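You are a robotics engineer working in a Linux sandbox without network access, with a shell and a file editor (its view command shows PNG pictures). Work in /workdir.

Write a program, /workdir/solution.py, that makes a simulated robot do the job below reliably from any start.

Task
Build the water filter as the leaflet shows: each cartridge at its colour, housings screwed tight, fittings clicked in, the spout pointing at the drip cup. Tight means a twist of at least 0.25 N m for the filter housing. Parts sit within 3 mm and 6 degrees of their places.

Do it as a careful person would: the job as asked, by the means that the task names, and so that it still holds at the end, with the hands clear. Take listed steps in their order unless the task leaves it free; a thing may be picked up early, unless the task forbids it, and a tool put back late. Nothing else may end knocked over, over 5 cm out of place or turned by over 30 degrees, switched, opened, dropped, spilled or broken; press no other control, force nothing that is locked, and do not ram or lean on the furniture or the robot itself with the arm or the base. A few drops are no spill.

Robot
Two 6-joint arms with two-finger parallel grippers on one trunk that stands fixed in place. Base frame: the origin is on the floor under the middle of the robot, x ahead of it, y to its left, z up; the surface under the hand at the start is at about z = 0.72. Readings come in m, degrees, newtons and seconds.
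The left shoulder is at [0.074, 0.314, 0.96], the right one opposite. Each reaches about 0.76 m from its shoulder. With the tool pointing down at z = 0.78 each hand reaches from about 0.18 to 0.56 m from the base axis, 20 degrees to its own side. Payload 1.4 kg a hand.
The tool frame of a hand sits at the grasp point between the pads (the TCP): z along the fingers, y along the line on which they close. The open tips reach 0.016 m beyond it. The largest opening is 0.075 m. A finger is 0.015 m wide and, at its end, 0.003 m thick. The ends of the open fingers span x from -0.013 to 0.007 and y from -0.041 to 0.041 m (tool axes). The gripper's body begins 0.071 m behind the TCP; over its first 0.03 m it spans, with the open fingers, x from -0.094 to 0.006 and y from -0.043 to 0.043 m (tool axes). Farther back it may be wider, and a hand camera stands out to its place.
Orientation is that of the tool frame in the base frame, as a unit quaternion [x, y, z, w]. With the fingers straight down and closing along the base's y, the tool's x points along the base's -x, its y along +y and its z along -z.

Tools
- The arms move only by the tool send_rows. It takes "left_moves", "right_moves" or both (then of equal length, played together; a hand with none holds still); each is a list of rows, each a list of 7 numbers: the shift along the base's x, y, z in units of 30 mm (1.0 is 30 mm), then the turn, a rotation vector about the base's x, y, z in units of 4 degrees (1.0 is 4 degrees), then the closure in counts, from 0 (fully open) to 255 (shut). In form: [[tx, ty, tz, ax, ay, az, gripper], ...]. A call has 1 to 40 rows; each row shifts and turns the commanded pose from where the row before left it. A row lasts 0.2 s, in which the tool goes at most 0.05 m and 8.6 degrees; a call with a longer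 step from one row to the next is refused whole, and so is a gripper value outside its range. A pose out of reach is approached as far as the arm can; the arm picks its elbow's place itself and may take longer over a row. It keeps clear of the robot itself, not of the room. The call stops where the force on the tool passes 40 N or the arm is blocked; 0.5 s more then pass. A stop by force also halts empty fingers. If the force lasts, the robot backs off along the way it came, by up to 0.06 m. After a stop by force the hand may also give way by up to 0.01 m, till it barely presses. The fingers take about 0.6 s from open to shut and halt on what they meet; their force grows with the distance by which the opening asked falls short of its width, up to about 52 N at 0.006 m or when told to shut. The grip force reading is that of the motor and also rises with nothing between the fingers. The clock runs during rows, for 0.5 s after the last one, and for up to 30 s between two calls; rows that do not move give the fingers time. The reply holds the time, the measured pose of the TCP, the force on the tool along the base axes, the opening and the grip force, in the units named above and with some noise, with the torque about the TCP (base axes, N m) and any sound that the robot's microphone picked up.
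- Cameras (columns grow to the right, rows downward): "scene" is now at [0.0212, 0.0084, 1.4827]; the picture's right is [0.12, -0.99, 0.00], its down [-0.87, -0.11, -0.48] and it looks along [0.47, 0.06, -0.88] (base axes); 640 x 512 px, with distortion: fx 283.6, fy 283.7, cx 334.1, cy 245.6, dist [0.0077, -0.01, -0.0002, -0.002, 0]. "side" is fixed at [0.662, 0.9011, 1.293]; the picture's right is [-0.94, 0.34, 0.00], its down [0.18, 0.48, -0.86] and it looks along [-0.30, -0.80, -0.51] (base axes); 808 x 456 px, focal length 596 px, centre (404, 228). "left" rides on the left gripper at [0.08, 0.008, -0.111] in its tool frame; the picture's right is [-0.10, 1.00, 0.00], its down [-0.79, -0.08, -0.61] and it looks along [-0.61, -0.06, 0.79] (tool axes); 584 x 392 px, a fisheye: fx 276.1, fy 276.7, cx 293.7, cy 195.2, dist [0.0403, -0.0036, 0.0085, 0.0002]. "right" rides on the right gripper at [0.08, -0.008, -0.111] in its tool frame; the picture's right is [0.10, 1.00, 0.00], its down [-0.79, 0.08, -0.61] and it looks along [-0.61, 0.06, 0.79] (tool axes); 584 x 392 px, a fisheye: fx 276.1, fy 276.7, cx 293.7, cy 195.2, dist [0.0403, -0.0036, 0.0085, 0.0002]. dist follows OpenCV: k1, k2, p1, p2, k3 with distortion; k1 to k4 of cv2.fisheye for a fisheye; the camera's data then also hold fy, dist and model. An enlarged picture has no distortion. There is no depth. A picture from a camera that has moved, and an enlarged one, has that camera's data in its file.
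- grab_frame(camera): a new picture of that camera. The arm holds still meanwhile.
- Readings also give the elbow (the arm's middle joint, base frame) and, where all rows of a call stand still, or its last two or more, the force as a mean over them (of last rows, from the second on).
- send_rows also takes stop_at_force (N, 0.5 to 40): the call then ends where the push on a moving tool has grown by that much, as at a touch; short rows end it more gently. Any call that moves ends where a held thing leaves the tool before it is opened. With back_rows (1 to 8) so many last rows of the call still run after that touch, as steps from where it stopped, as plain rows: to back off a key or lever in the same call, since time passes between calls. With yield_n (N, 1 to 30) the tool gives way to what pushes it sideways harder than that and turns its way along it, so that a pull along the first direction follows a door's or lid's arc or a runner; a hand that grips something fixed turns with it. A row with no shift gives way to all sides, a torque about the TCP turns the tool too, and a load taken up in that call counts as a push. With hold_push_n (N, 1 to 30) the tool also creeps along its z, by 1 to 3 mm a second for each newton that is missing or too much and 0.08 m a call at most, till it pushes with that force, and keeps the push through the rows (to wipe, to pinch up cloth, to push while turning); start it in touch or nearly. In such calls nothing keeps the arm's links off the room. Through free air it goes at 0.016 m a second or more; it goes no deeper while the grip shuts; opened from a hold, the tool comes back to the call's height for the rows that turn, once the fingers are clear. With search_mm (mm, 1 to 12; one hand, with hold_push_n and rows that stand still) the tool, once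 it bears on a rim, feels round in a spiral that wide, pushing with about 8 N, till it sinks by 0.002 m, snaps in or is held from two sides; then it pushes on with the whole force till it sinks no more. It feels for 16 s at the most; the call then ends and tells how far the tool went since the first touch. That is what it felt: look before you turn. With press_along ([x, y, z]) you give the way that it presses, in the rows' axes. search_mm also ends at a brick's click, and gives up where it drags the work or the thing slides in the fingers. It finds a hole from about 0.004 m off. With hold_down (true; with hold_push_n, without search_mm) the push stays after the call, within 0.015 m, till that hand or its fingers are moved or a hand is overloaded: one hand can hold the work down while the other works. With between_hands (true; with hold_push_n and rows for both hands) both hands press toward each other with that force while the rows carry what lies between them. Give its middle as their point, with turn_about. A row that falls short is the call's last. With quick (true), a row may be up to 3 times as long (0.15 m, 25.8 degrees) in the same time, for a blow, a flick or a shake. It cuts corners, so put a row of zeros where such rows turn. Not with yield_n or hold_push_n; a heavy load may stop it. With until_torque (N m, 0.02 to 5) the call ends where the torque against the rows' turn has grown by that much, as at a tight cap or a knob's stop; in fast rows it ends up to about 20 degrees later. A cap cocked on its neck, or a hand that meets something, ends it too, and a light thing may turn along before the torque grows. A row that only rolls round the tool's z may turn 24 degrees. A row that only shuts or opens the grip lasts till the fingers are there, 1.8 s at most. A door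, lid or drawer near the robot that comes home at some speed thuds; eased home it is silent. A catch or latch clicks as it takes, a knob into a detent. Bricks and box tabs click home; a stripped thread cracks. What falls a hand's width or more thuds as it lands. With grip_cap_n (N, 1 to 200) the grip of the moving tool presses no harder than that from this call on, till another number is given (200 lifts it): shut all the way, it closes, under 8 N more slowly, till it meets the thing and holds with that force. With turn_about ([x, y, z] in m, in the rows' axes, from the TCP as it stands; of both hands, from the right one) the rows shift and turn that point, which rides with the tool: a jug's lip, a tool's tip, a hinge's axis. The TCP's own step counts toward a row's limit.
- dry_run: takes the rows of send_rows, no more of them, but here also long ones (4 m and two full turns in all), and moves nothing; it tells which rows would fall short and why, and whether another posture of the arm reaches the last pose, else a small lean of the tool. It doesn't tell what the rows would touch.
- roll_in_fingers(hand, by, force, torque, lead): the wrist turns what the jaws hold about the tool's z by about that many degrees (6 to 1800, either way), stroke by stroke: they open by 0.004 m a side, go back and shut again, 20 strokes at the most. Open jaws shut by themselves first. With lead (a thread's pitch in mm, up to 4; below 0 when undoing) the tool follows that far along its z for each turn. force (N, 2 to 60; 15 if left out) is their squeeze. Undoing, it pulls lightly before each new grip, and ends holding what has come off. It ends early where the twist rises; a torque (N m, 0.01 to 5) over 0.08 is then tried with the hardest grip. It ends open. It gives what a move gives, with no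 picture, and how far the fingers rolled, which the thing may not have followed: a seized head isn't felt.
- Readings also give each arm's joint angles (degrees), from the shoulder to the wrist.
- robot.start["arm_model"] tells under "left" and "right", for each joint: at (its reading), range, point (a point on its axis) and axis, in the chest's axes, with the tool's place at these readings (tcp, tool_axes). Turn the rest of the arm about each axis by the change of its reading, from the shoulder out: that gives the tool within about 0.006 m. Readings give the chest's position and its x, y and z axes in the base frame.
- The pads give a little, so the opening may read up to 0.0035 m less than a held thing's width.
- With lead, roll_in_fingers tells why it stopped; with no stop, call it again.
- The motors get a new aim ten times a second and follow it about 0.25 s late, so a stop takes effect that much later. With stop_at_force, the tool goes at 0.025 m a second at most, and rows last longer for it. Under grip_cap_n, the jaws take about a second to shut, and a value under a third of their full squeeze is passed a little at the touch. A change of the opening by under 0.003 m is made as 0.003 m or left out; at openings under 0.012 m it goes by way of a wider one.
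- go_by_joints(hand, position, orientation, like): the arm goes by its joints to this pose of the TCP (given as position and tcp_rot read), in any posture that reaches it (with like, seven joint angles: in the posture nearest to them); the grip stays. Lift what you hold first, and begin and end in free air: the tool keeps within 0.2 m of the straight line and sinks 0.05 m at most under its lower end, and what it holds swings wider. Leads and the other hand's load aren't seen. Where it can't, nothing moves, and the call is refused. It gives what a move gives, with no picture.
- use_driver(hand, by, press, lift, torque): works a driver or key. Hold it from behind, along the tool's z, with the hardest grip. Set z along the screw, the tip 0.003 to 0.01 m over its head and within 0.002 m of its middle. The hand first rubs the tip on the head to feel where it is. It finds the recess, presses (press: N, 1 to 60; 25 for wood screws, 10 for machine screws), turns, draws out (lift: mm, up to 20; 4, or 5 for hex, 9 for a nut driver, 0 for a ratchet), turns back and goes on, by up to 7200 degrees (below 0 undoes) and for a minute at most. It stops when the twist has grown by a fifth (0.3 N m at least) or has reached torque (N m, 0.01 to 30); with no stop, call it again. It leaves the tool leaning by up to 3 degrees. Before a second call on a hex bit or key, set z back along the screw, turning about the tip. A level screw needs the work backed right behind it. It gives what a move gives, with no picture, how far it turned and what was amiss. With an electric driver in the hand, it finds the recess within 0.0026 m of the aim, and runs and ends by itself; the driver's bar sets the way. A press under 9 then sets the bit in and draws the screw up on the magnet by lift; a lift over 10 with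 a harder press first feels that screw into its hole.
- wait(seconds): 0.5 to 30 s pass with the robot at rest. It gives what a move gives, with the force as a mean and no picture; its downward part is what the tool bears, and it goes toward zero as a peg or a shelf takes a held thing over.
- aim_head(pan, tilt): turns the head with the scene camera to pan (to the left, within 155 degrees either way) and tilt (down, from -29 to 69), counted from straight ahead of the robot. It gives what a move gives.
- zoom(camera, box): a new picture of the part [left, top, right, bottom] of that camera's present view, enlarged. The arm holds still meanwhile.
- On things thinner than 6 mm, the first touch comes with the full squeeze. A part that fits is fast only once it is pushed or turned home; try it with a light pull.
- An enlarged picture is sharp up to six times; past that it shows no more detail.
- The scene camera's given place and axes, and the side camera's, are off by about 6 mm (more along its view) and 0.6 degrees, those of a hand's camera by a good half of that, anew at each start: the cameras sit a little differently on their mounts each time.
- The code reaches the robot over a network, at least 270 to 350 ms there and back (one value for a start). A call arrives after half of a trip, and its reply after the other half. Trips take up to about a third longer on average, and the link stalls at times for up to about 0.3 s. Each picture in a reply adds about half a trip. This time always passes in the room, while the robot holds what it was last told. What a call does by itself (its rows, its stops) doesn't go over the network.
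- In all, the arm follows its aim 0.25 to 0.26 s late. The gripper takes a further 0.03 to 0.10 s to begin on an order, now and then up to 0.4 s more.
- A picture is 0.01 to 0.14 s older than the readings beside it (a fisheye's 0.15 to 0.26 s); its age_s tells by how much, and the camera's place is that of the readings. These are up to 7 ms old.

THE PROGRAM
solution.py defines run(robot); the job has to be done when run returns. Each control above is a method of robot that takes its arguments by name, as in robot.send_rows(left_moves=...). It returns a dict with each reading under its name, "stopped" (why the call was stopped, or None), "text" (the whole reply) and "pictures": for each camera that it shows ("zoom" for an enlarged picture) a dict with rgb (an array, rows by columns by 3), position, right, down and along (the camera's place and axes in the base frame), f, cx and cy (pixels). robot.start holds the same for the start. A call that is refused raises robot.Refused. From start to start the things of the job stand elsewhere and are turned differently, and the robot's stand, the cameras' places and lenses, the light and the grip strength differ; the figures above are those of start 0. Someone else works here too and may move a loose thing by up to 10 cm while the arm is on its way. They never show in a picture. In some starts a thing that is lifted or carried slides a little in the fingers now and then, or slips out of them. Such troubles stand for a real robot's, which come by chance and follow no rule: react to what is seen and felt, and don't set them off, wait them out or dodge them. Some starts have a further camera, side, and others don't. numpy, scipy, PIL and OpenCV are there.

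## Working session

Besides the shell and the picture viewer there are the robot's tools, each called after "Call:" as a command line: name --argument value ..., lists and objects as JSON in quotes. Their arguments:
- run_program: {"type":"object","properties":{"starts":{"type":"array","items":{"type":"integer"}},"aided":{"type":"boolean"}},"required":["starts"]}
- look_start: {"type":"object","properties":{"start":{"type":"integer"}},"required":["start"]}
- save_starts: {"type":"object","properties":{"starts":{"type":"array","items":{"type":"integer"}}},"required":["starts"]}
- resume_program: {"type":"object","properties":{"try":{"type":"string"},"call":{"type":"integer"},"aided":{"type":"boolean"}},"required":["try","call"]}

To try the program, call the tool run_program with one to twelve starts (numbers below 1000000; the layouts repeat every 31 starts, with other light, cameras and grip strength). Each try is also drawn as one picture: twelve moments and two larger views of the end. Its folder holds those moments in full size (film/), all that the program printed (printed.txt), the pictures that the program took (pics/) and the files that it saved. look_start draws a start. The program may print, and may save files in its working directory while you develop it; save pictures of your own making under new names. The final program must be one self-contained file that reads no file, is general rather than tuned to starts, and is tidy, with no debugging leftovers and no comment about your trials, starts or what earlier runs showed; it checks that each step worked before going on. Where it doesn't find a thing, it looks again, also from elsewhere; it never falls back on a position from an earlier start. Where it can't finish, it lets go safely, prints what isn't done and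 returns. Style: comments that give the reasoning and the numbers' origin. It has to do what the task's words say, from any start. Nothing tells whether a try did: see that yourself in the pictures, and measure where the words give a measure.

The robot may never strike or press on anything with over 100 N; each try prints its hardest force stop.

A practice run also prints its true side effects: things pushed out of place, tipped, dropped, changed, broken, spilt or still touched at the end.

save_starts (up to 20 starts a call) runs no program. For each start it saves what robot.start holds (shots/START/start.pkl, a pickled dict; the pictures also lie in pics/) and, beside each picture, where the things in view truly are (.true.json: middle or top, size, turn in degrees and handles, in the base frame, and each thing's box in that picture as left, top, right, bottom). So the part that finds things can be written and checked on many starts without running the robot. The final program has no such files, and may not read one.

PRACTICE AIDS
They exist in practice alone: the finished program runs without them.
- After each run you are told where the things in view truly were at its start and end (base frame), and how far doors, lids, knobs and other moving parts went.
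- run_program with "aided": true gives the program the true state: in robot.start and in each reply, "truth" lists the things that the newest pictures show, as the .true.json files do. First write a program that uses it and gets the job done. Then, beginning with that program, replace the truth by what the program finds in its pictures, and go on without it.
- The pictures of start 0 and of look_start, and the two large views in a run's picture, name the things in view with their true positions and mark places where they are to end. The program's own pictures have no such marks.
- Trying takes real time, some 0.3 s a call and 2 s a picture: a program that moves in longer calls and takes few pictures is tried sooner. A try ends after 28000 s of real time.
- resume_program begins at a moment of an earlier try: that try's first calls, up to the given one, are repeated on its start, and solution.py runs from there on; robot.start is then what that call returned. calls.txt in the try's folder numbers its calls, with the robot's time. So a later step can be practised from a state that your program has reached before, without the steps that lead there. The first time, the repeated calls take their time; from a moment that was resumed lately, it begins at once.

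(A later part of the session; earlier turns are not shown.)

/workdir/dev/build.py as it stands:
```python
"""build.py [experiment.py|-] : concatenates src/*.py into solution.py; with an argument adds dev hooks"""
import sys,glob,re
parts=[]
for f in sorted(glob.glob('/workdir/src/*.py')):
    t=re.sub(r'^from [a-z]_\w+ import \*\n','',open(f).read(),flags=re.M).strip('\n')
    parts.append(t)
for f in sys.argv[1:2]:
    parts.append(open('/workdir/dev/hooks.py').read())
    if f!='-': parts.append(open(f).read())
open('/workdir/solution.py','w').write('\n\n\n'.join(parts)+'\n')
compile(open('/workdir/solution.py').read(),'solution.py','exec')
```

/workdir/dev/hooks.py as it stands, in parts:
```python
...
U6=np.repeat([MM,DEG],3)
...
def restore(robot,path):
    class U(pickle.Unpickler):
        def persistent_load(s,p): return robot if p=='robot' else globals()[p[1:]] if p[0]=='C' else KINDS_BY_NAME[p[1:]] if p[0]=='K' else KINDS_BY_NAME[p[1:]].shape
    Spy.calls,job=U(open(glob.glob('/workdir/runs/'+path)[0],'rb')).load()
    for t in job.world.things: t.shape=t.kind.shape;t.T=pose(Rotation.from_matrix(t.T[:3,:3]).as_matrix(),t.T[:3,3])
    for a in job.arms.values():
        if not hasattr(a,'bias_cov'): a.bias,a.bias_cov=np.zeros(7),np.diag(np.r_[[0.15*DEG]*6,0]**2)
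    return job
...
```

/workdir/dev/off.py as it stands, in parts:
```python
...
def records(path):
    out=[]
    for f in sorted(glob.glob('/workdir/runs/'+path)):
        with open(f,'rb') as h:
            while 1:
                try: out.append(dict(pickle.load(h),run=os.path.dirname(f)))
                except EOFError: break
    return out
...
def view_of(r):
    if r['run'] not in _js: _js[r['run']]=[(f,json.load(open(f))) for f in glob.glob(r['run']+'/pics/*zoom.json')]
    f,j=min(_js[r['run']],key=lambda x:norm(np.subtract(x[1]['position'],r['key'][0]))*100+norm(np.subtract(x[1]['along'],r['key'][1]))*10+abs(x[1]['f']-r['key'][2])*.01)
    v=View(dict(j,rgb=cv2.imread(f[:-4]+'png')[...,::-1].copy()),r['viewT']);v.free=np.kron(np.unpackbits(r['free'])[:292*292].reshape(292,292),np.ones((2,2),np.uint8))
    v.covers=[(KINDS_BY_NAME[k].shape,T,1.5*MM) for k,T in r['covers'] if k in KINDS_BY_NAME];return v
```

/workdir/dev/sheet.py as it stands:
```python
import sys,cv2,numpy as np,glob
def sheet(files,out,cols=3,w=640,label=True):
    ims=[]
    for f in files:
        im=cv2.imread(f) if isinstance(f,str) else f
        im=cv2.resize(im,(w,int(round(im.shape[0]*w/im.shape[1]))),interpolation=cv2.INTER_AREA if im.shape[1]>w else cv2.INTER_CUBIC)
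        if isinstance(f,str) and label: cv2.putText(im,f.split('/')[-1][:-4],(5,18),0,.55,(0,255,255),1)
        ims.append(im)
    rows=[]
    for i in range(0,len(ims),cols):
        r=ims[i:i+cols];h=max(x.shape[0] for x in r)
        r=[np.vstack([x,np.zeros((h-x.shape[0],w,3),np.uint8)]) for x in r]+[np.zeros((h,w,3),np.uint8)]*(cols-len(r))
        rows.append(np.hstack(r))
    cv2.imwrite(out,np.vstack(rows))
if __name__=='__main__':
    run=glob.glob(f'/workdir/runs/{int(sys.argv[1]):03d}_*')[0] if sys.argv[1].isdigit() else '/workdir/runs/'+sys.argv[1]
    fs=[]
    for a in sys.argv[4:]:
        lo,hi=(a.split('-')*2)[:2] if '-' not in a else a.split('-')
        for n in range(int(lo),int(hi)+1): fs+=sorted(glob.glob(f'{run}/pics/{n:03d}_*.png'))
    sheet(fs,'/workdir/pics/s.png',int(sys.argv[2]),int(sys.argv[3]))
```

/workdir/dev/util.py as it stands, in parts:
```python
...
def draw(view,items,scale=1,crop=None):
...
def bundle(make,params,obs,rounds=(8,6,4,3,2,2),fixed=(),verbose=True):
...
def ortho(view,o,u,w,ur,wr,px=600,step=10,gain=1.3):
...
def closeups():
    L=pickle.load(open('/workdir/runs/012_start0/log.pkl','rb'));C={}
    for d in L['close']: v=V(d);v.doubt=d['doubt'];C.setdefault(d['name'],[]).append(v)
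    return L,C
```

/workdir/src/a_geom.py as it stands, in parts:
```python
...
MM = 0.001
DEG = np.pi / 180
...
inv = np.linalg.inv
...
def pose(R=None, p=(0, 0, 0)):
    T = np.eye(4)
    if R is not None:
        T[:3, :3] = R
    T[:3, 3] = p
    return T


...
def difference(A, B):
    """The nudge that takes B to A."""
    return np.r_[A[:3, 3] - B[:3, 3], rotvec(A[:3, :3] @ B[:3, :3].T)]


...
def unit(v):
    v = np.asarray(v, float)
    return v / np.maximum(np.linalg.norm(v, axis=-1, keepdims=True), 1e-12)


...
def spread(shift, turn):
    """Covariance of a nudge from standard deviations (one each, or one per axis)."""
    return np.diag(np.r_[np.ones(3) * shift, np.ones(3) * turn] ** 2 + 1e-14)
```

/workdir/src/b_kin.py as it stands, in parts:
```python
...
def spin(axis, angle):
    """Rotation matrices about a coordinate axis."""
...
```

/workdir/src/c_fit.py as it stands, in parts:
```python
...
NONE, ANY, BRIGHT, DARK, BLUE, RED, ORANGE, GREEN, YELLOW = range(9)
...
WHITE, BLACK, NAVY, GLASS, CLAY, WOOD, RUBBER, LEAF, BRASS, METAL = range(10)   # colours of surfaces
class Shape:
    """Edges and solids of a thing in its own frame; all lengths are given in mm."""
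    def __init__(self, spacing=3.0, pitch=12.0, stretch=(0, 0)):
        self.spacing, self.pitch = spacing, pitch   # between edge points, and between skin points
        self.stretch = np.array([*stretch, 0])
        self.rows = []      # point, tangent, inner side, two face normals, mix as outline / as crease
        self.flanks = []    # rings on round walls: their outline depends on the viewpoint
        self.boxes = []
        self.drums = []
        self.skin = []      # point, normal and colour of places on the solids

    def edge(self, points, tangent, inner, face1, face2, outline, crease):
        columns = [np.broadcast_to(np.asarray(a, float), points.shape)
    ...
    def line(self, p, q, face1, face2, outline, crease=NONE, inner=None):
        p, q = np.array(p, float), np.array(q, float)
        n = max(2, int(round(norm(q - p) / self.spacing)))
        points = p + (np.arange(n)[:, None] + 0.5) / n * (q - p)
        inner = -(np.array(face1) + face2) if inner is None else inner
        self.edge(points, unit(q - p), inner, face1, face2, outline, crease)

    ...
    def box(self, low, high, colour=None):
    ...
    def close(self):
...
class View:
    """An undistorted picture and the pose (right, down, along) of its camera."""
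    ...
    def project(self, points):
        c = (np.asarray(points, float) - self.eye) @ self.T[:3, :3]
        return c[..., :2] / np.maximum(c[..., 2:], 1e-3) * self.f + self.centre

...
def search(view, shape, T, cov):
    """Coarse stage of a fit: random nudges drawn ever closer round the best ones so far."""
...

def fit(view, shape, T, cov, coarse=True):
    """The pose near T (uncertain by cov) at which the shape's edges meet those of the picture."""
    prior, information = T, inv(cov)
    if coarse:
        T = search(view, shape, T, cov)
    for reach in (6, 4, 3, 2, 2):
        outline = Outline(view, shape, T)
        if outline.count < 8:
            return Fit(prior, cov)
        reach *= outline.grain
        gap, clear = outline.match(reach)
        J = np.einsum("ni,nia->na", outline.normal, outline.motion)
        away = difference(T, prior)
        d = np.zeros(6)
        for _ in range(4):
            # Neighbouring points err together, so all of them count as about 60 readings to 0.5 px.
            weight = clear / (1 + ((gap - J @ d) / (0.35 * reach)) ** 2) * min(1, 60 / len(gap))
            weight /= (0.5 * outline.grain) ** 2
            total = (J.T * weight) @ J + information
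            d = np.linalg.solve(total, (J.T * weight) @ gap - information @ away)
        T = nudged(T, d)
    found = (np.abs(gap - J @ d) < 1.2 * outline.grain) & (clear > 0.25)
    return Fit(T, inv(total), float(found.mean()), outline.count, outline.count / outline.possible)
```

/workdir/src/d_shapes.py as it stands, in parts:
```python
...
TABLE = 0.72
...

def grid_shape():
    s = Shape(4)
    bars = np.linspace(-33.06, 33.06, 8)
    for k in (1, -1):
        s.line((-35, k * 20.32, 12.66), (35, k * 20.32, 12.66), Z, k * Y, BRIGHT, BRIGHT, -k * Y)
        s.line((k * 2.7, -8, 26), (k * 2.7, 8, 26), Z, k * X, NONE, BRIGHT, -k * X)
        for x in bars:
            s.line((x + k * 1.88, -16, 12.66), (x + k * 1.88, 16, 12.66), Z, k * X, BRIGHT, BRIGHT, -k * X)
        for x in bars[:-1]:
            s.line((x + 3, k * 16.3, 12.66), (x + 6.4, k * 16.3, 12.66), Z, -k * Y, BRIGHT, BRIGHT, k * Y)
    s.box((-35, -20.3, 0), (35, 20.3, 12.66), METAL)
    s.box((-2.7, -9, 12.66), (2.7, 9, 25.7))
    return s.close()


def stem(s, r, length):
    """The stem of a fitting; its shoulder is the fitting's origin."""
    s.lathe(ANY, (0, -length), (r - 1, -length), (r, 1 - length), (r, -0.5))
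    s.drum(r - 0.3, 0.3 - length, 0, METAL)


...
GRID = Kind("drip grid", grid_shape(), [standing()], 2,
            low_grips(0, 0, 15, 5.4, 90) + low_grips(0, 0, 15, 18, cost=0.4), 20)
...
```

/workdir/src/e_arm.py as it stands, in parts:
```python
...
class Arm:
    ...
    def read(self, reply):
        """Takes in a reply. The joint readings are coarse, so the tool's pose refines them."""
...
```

View /workdir/pics/s.png

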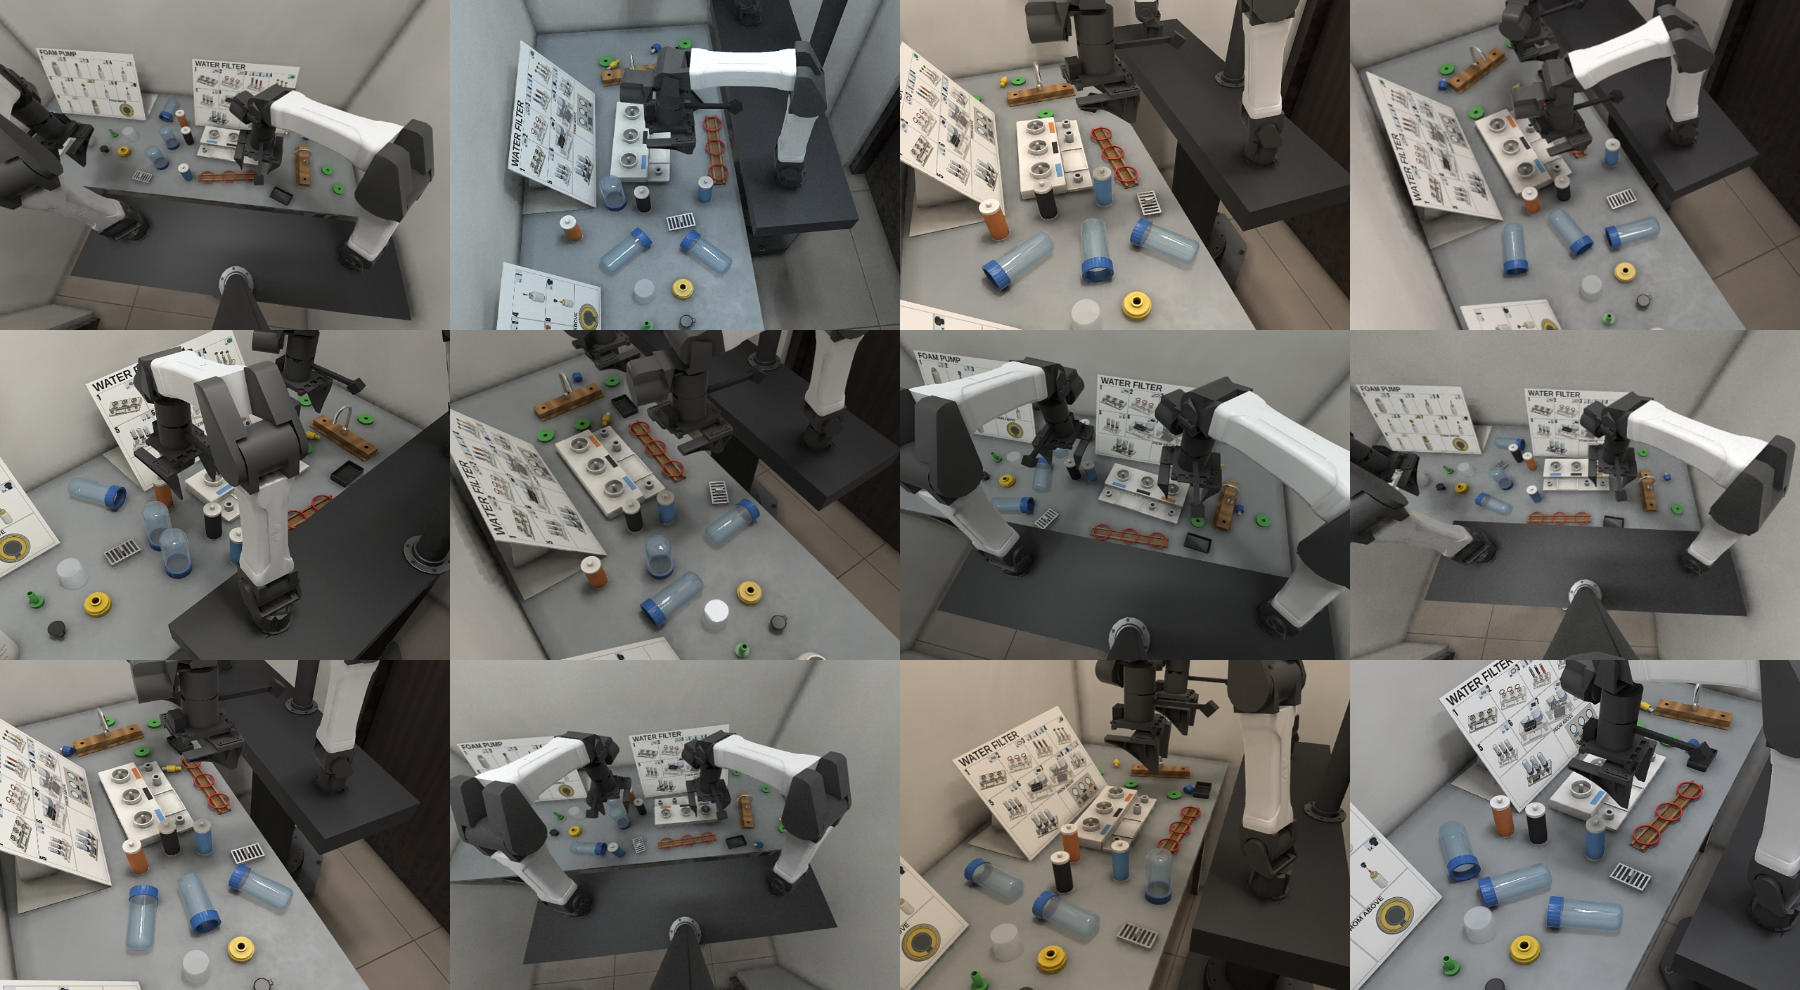

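```bash
cd /workdir
cat > /tmp/a.py <<'E'
import sys;sys.path[:0]=['/workdir/dev']
from off import *
import util
L,C=util.closeups()
job=restore(None,'013_start0/ck_cal.pkl');of=lambda k:[t for t in job.world.things if t.kind is k]
ims=[]
for v in C['grid']:
    f=fit(v,GRID.shape,of(GRID)[0].T,spread(np.array([2,2,1])*MM,np.array([.3,.3,2])*DEG));print(f.support,f.count,f.T[:3,3])
    ims.append(cv2.resize(util.draw(v,[(GRID.shape,f.T)],3,1.3),(600,600)))
T=pose(spin(1,28*DEG),[.595,.06,TABLE])
for v in C['leaflet']: ims.append(util.ortho(v,T[:3,3],-T[:3,1],T[:3,2],(-250,250),(-100,400),600,50))
cv2.imwrite('pics/s.png',np.vstack([np.hstack(ims[i:i+3]) for i in range(0,len(ims),3)]))
E
python3 /tmp/a.py
```

```text
1.0 100 [0.282 0.417 0.715]
0.6298342541436464 181 [0.277 0.421 0.716]
0.8279569892473119 186 [0.281 0.417 0.718]
```

View /workdir/pics/s.png

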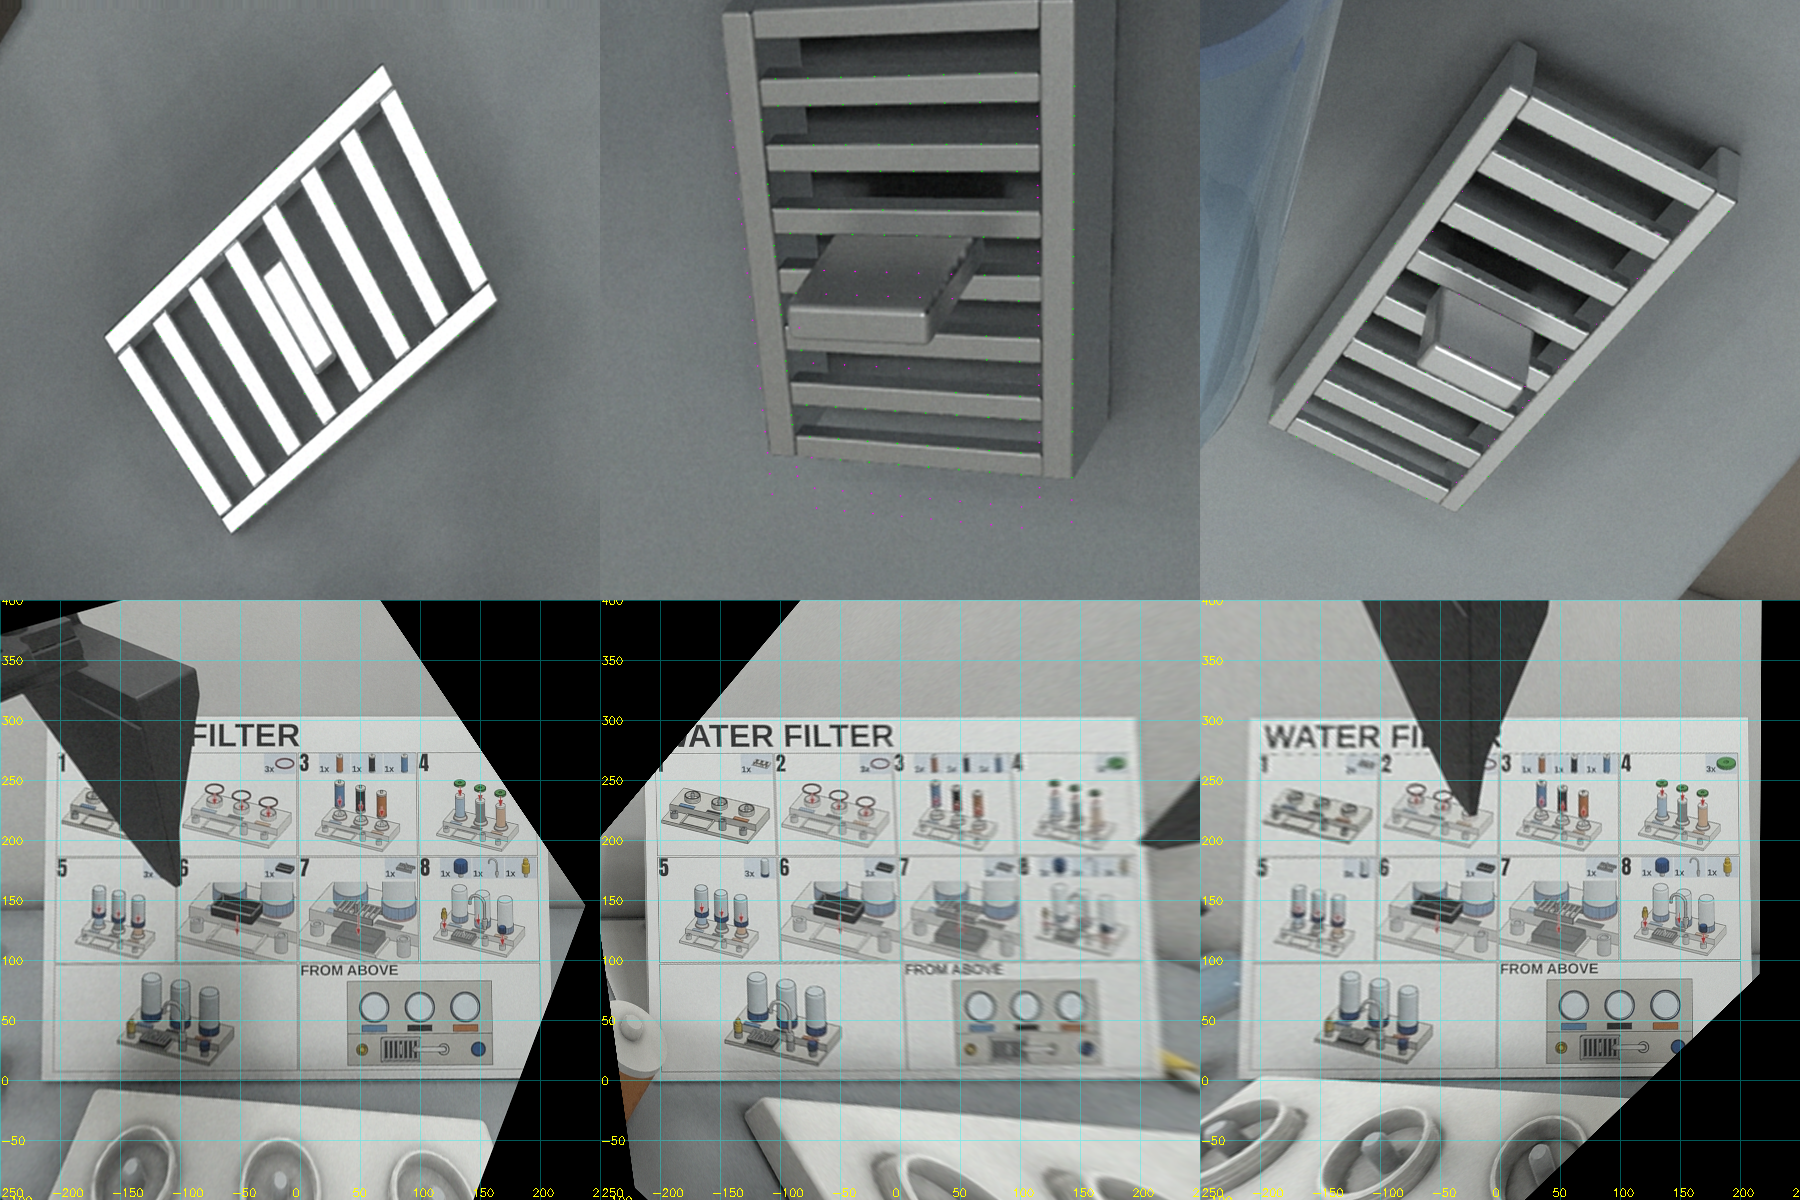

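```bash
cd /workdir; cat > /tmp/a.py <<'E'
import sys;sys.path[:0]=['/workdir/dev']
from off import *
import util
L,C=util.closeups()
print([t for t in L['truth'] if 'grid' in t['name']])
def grid(p):
    s=Shape(3.1)
    bars=np.linspace(-p['b'],p['b'],8);H=p['H'];W=p['W'];w=p['w'];l=p['l']
    for k in (1,-1):
        s.line((-l,k*W,H),(l,k*W,H),Z,k*Y,BRIGHT,BRIGHT,-k*Y)
        s.line((-l,k*W,0),(l,k*W,0),-Z,k*Y,ANY)
        s.line((k*p['t'],-8,p['T']),(k*p['t'],8,p['T']),Z,k*X,ANY,BRIGHT,-k*X)
        s.line((-2,k*p['u'],p['T']),(2,k*p['u'],p['T']),Z,k*Y,ANY,BRIGHT,-k*Y)
        for x in bars: s.line((x+k*p['h'],-16,p['B']),(x+k*p['h'],16,p['B']),Z,k*X,BRIGHT,BRIGHT,-k*X)
        for x in bars[:-1]: s.line((x+3,k*w,H),(x+6.4,k*w,H),Z,-k*Y,BRIGHT,BRIGHT,k*Y)
        for j in (1,-1): s.line((k*l,j*16.8,H),(k*l,j*19.8,H),Z,k*X,BRIGHT,BRIGHT,-k*X)
        s.box((-l,k*18.3-2,0),(l,k*18.3+2,H),METAL)
    s.box((-34.5,-17,H-3),(34.5,17,min(H,p['B'])),METAL)
    s.box((-2.7,-9,H),(2.7,9,p['T']))
    return s.close()
T0=pose(spin(2,81*DEG),[.282,.417,TABLE])
R=[r for r in records('027_start0/fits.pkl') if r['kind']=='drip grid']
obs=[[v,T0,spread(np.array([2,2,.7])*MM,np.array([.3,.3,2])*DEG)] for v in C['grid']]+[[view_of(R[0]),R[0]['T'],spread(np.array([2,2,.7])*MM,np.array([.3,.3,2])*DEG)]]
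obs+=[[view_of(r),r['T'],spread(3*MM,2*DEG)] for r in (R[-1],R[-2],R[3])]
P=[o[1] for o in obs];obs[3][1]=pose(P[3][:3,:3],[*P[3][:2,3],TABLE])
p=util.bundle(grid,dict(b=33,H=12,W=20.3,w=16.3,l=35,t=2.7,T=25.7,u=9,h=1.88,B=12),obs,rounds=(12,8,6,4,3,2,2))
for o,T in zip(obs,P): print(difference(o[1],T)/U6,o[1][2,3])
ims=[cv2.resize(util.draw(o[0],[(grid(p),o[1])],1,1.3),(450,450)) for o in obs]
while len(ims)%4: ims.append(ims[0]*0)
cv2.imwrite('pics/s.png',np.vstack([np.hstack(ims[i:i+4]) for i in range(0,len(ims),4)]))
E
python3 /tmp/a.py
```

```text
[{'name': 'drip grid', 'centre': [0.282, 0.417, 0.733], 'size': [0.07, 0.041, 0.026], 'yaw': 81.0, 'tilt': 0, 'foot_top_z': [0.72, 0.746]}]
12 0.619 0.19 
8 0.788 0.34 
6 0.626 0.12 
4 0.762 0.4 
3 0.855 0.4 
2 0.886 0.41 {'b': 32.66, 'H': 11.81, 'W': 20.12, 'w': 16.54, 'l': 34.49, 't': 2.89, 'T': 25.44, 'u': 8.8, 'h': 1.92, 'B': 11.59}
2 0.879 0.4 {'b': 32.65, 'H': 11.91, 'W': 20.12, 'w': 16.54, 'l': 34.49, 't': 2.91, 'T': 25.49, 'u': 8.8, 'h': 1.92, 'B': 11.68}
[ 0.181  0.437 -0.706  0.029 -0.001  0.453] 0.719293603892436
[ 1.941  1.496 -0.993 -0.87   0.209  0.092] 0.719007121364435
[-0.753 -0.724  0.202  0.168 -0.165  0.452] 0.7202021853549321
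[-0.131 -0.557  1.973  0.434 -0.107 -0.071] 0.7232059539167406
[-0.24   0.108  1.181  1.008  0.108  0.078] 0.7391461398164955
[-0.231  0.08   1.209  0.851 -0.052  0.012] 0.7394450024818928
[-0.098 -0.59   1.631  0.433 -0.092 -0.088] 0.7650938877438357
```

```bash
cd /workdir; python3 - <<'E'
p='src/d_shapes.py';t=open(p).read()
a=t.index("def grid_shape");b=t.index("def stem")
t=t[:a]+'''def grid_shape():
    s = Shape(3.1)
    bars = np.linspace(-33.05, 33.05, 8)
    for k in (1, -1):
        s.line((-35, k * 20.4, 12), (35, k * 20.4, 12), Z, k * Y, BRIGHT, BRIGHT, -k * Y)
        s.line((-35, k * 20.4, 0), (35, k * 20.4, 0), -Z, k * Y, ANY)
        s.line((k * 2.95, -8, 25.9), (k * 2.95, 8, 25.9), Z, k * X, ANY, BRIGHT, -k * X)
        s.line((-2, k * 8.9, 25.9), (2, k * 8.9, 25.9), Z, k * Y, ANY, BRIGHT, -k * Y)
        for x in bars:
            s.line((x + k * 1.94, -16, 11.85), (x + k * 1.94, 16, 11.85), Z, k * X, BRIGHT, BRIGHT, -k * X)
        for x in bars[:-1]:
            s.line((x + 3, k * 16.7, 12), (x + 6.4, k * 16.7, 12), Z, -k * Y, BRIGHT, BRIGHT, k * Y)
        s.box((-35, k * 18.4 - 2, 0), (35, k * 18.4 + 2, 12), METAL)
    s.box((-35, -17, 9), (35, 17, 11.8), METAL)
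    s.box((-2.95, -8.9, 12), (2.95, 8.9, 25.9))
    s.twins = [pose(None, X * k * (bars[1] - bars[0]) * MM) for k in (1, -1)]
    return s.close()


'''+t[b:]
open(p,'w').write(t)
p='src/c_fit.py';t=open(p).read()
t=t.replace("        self.skin = []      # point, normal and colour of places on the solids\n","        self.skin = []      # point, normal and colour of places on the solids\n        self.twins = []     # displacements at which most of its edges meet others of them\n")
t=t.replace('''def fit(view, shape, T, cov, coarse=True):
    """The pose near T (uncertain by cov) at which the shape's edges meet those of the picture."""
    prior, information = T, inv(cov)
    if coarse:
        T = search(view, shape, T, cov)
    for reach in (6, 4, 3, 2, 2):''','''def fit(view, shape, prior, cov):
    """The pose near the prior (uncertain by cov) at which the shape's edges meet those of the picture."""
    found = refine(view, shape, search(view, shape, prior, cov), prior, cov)
    return max([found] + [refine(view, shape, found.T @ twin, prior, cov) for twin in shape.twins],
               key=lambda f: f.support)


def refine(view, shape, T, prior, cov):
    """Fine stage of a fit: robust least squares on the distances to the nearest edges."""
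    information = inv(cov)
    for reach in (6, 4, 3, 2, 2):''')
open(p,'w').write(t)
E
python3 dev/build.py -; cat > /tmp/a.py <<'E'
import sys;sys.path[:0]=['/workdir/dev']
from off import *
ims=[]
for s in (1,2,3,9,11,15):
    L=pickle.load(open(f'runs/012_start{s}/log.pkl','rb'));V=[View(d['pic'],d['T']) for d in L['views']]
    xs=np.arange(.82,.12,-.0015);ys=np.arange(.72,-.62,-.0015);P=np.stack(np.broadcast_arrays(xs[:,None],ys[None],TABLE),-1)
    best=np.full(P.shape[:2],-1.);im=np.zeros(P.shape,np.uint8)
    for v in V:
        u=v.project(P);c=(P-v.eye)@v.T[:3,:3];ok=(u>2).all(-1)&(u<581).all(-1)&(c[...,1]/c[...,2]<-.1)&(c[...,2]>0)
        w=np.where(ok,-unit(P-v.eye)[...,2],-1);m=w>best;im[m]=cv2.remap(v.rgb,u.astype(np.float32),None,1)[m][:,::-1];best=np.maximum(best,w)
    for y in np.arange(-.6,.7,.1): cv2.putText(im,'%.1f'%y,(int((.72-y)/.0015)-8,460),0,.4,(0,255,255))
    ims.append(im)
cv2.imwrite('pics/s.png',np.vstack([np.hstack(ims[i:i+2]) for i in range(0,len(ims),2)]))
E
python3 /tmp/a.py
```

```text
(no output)
```

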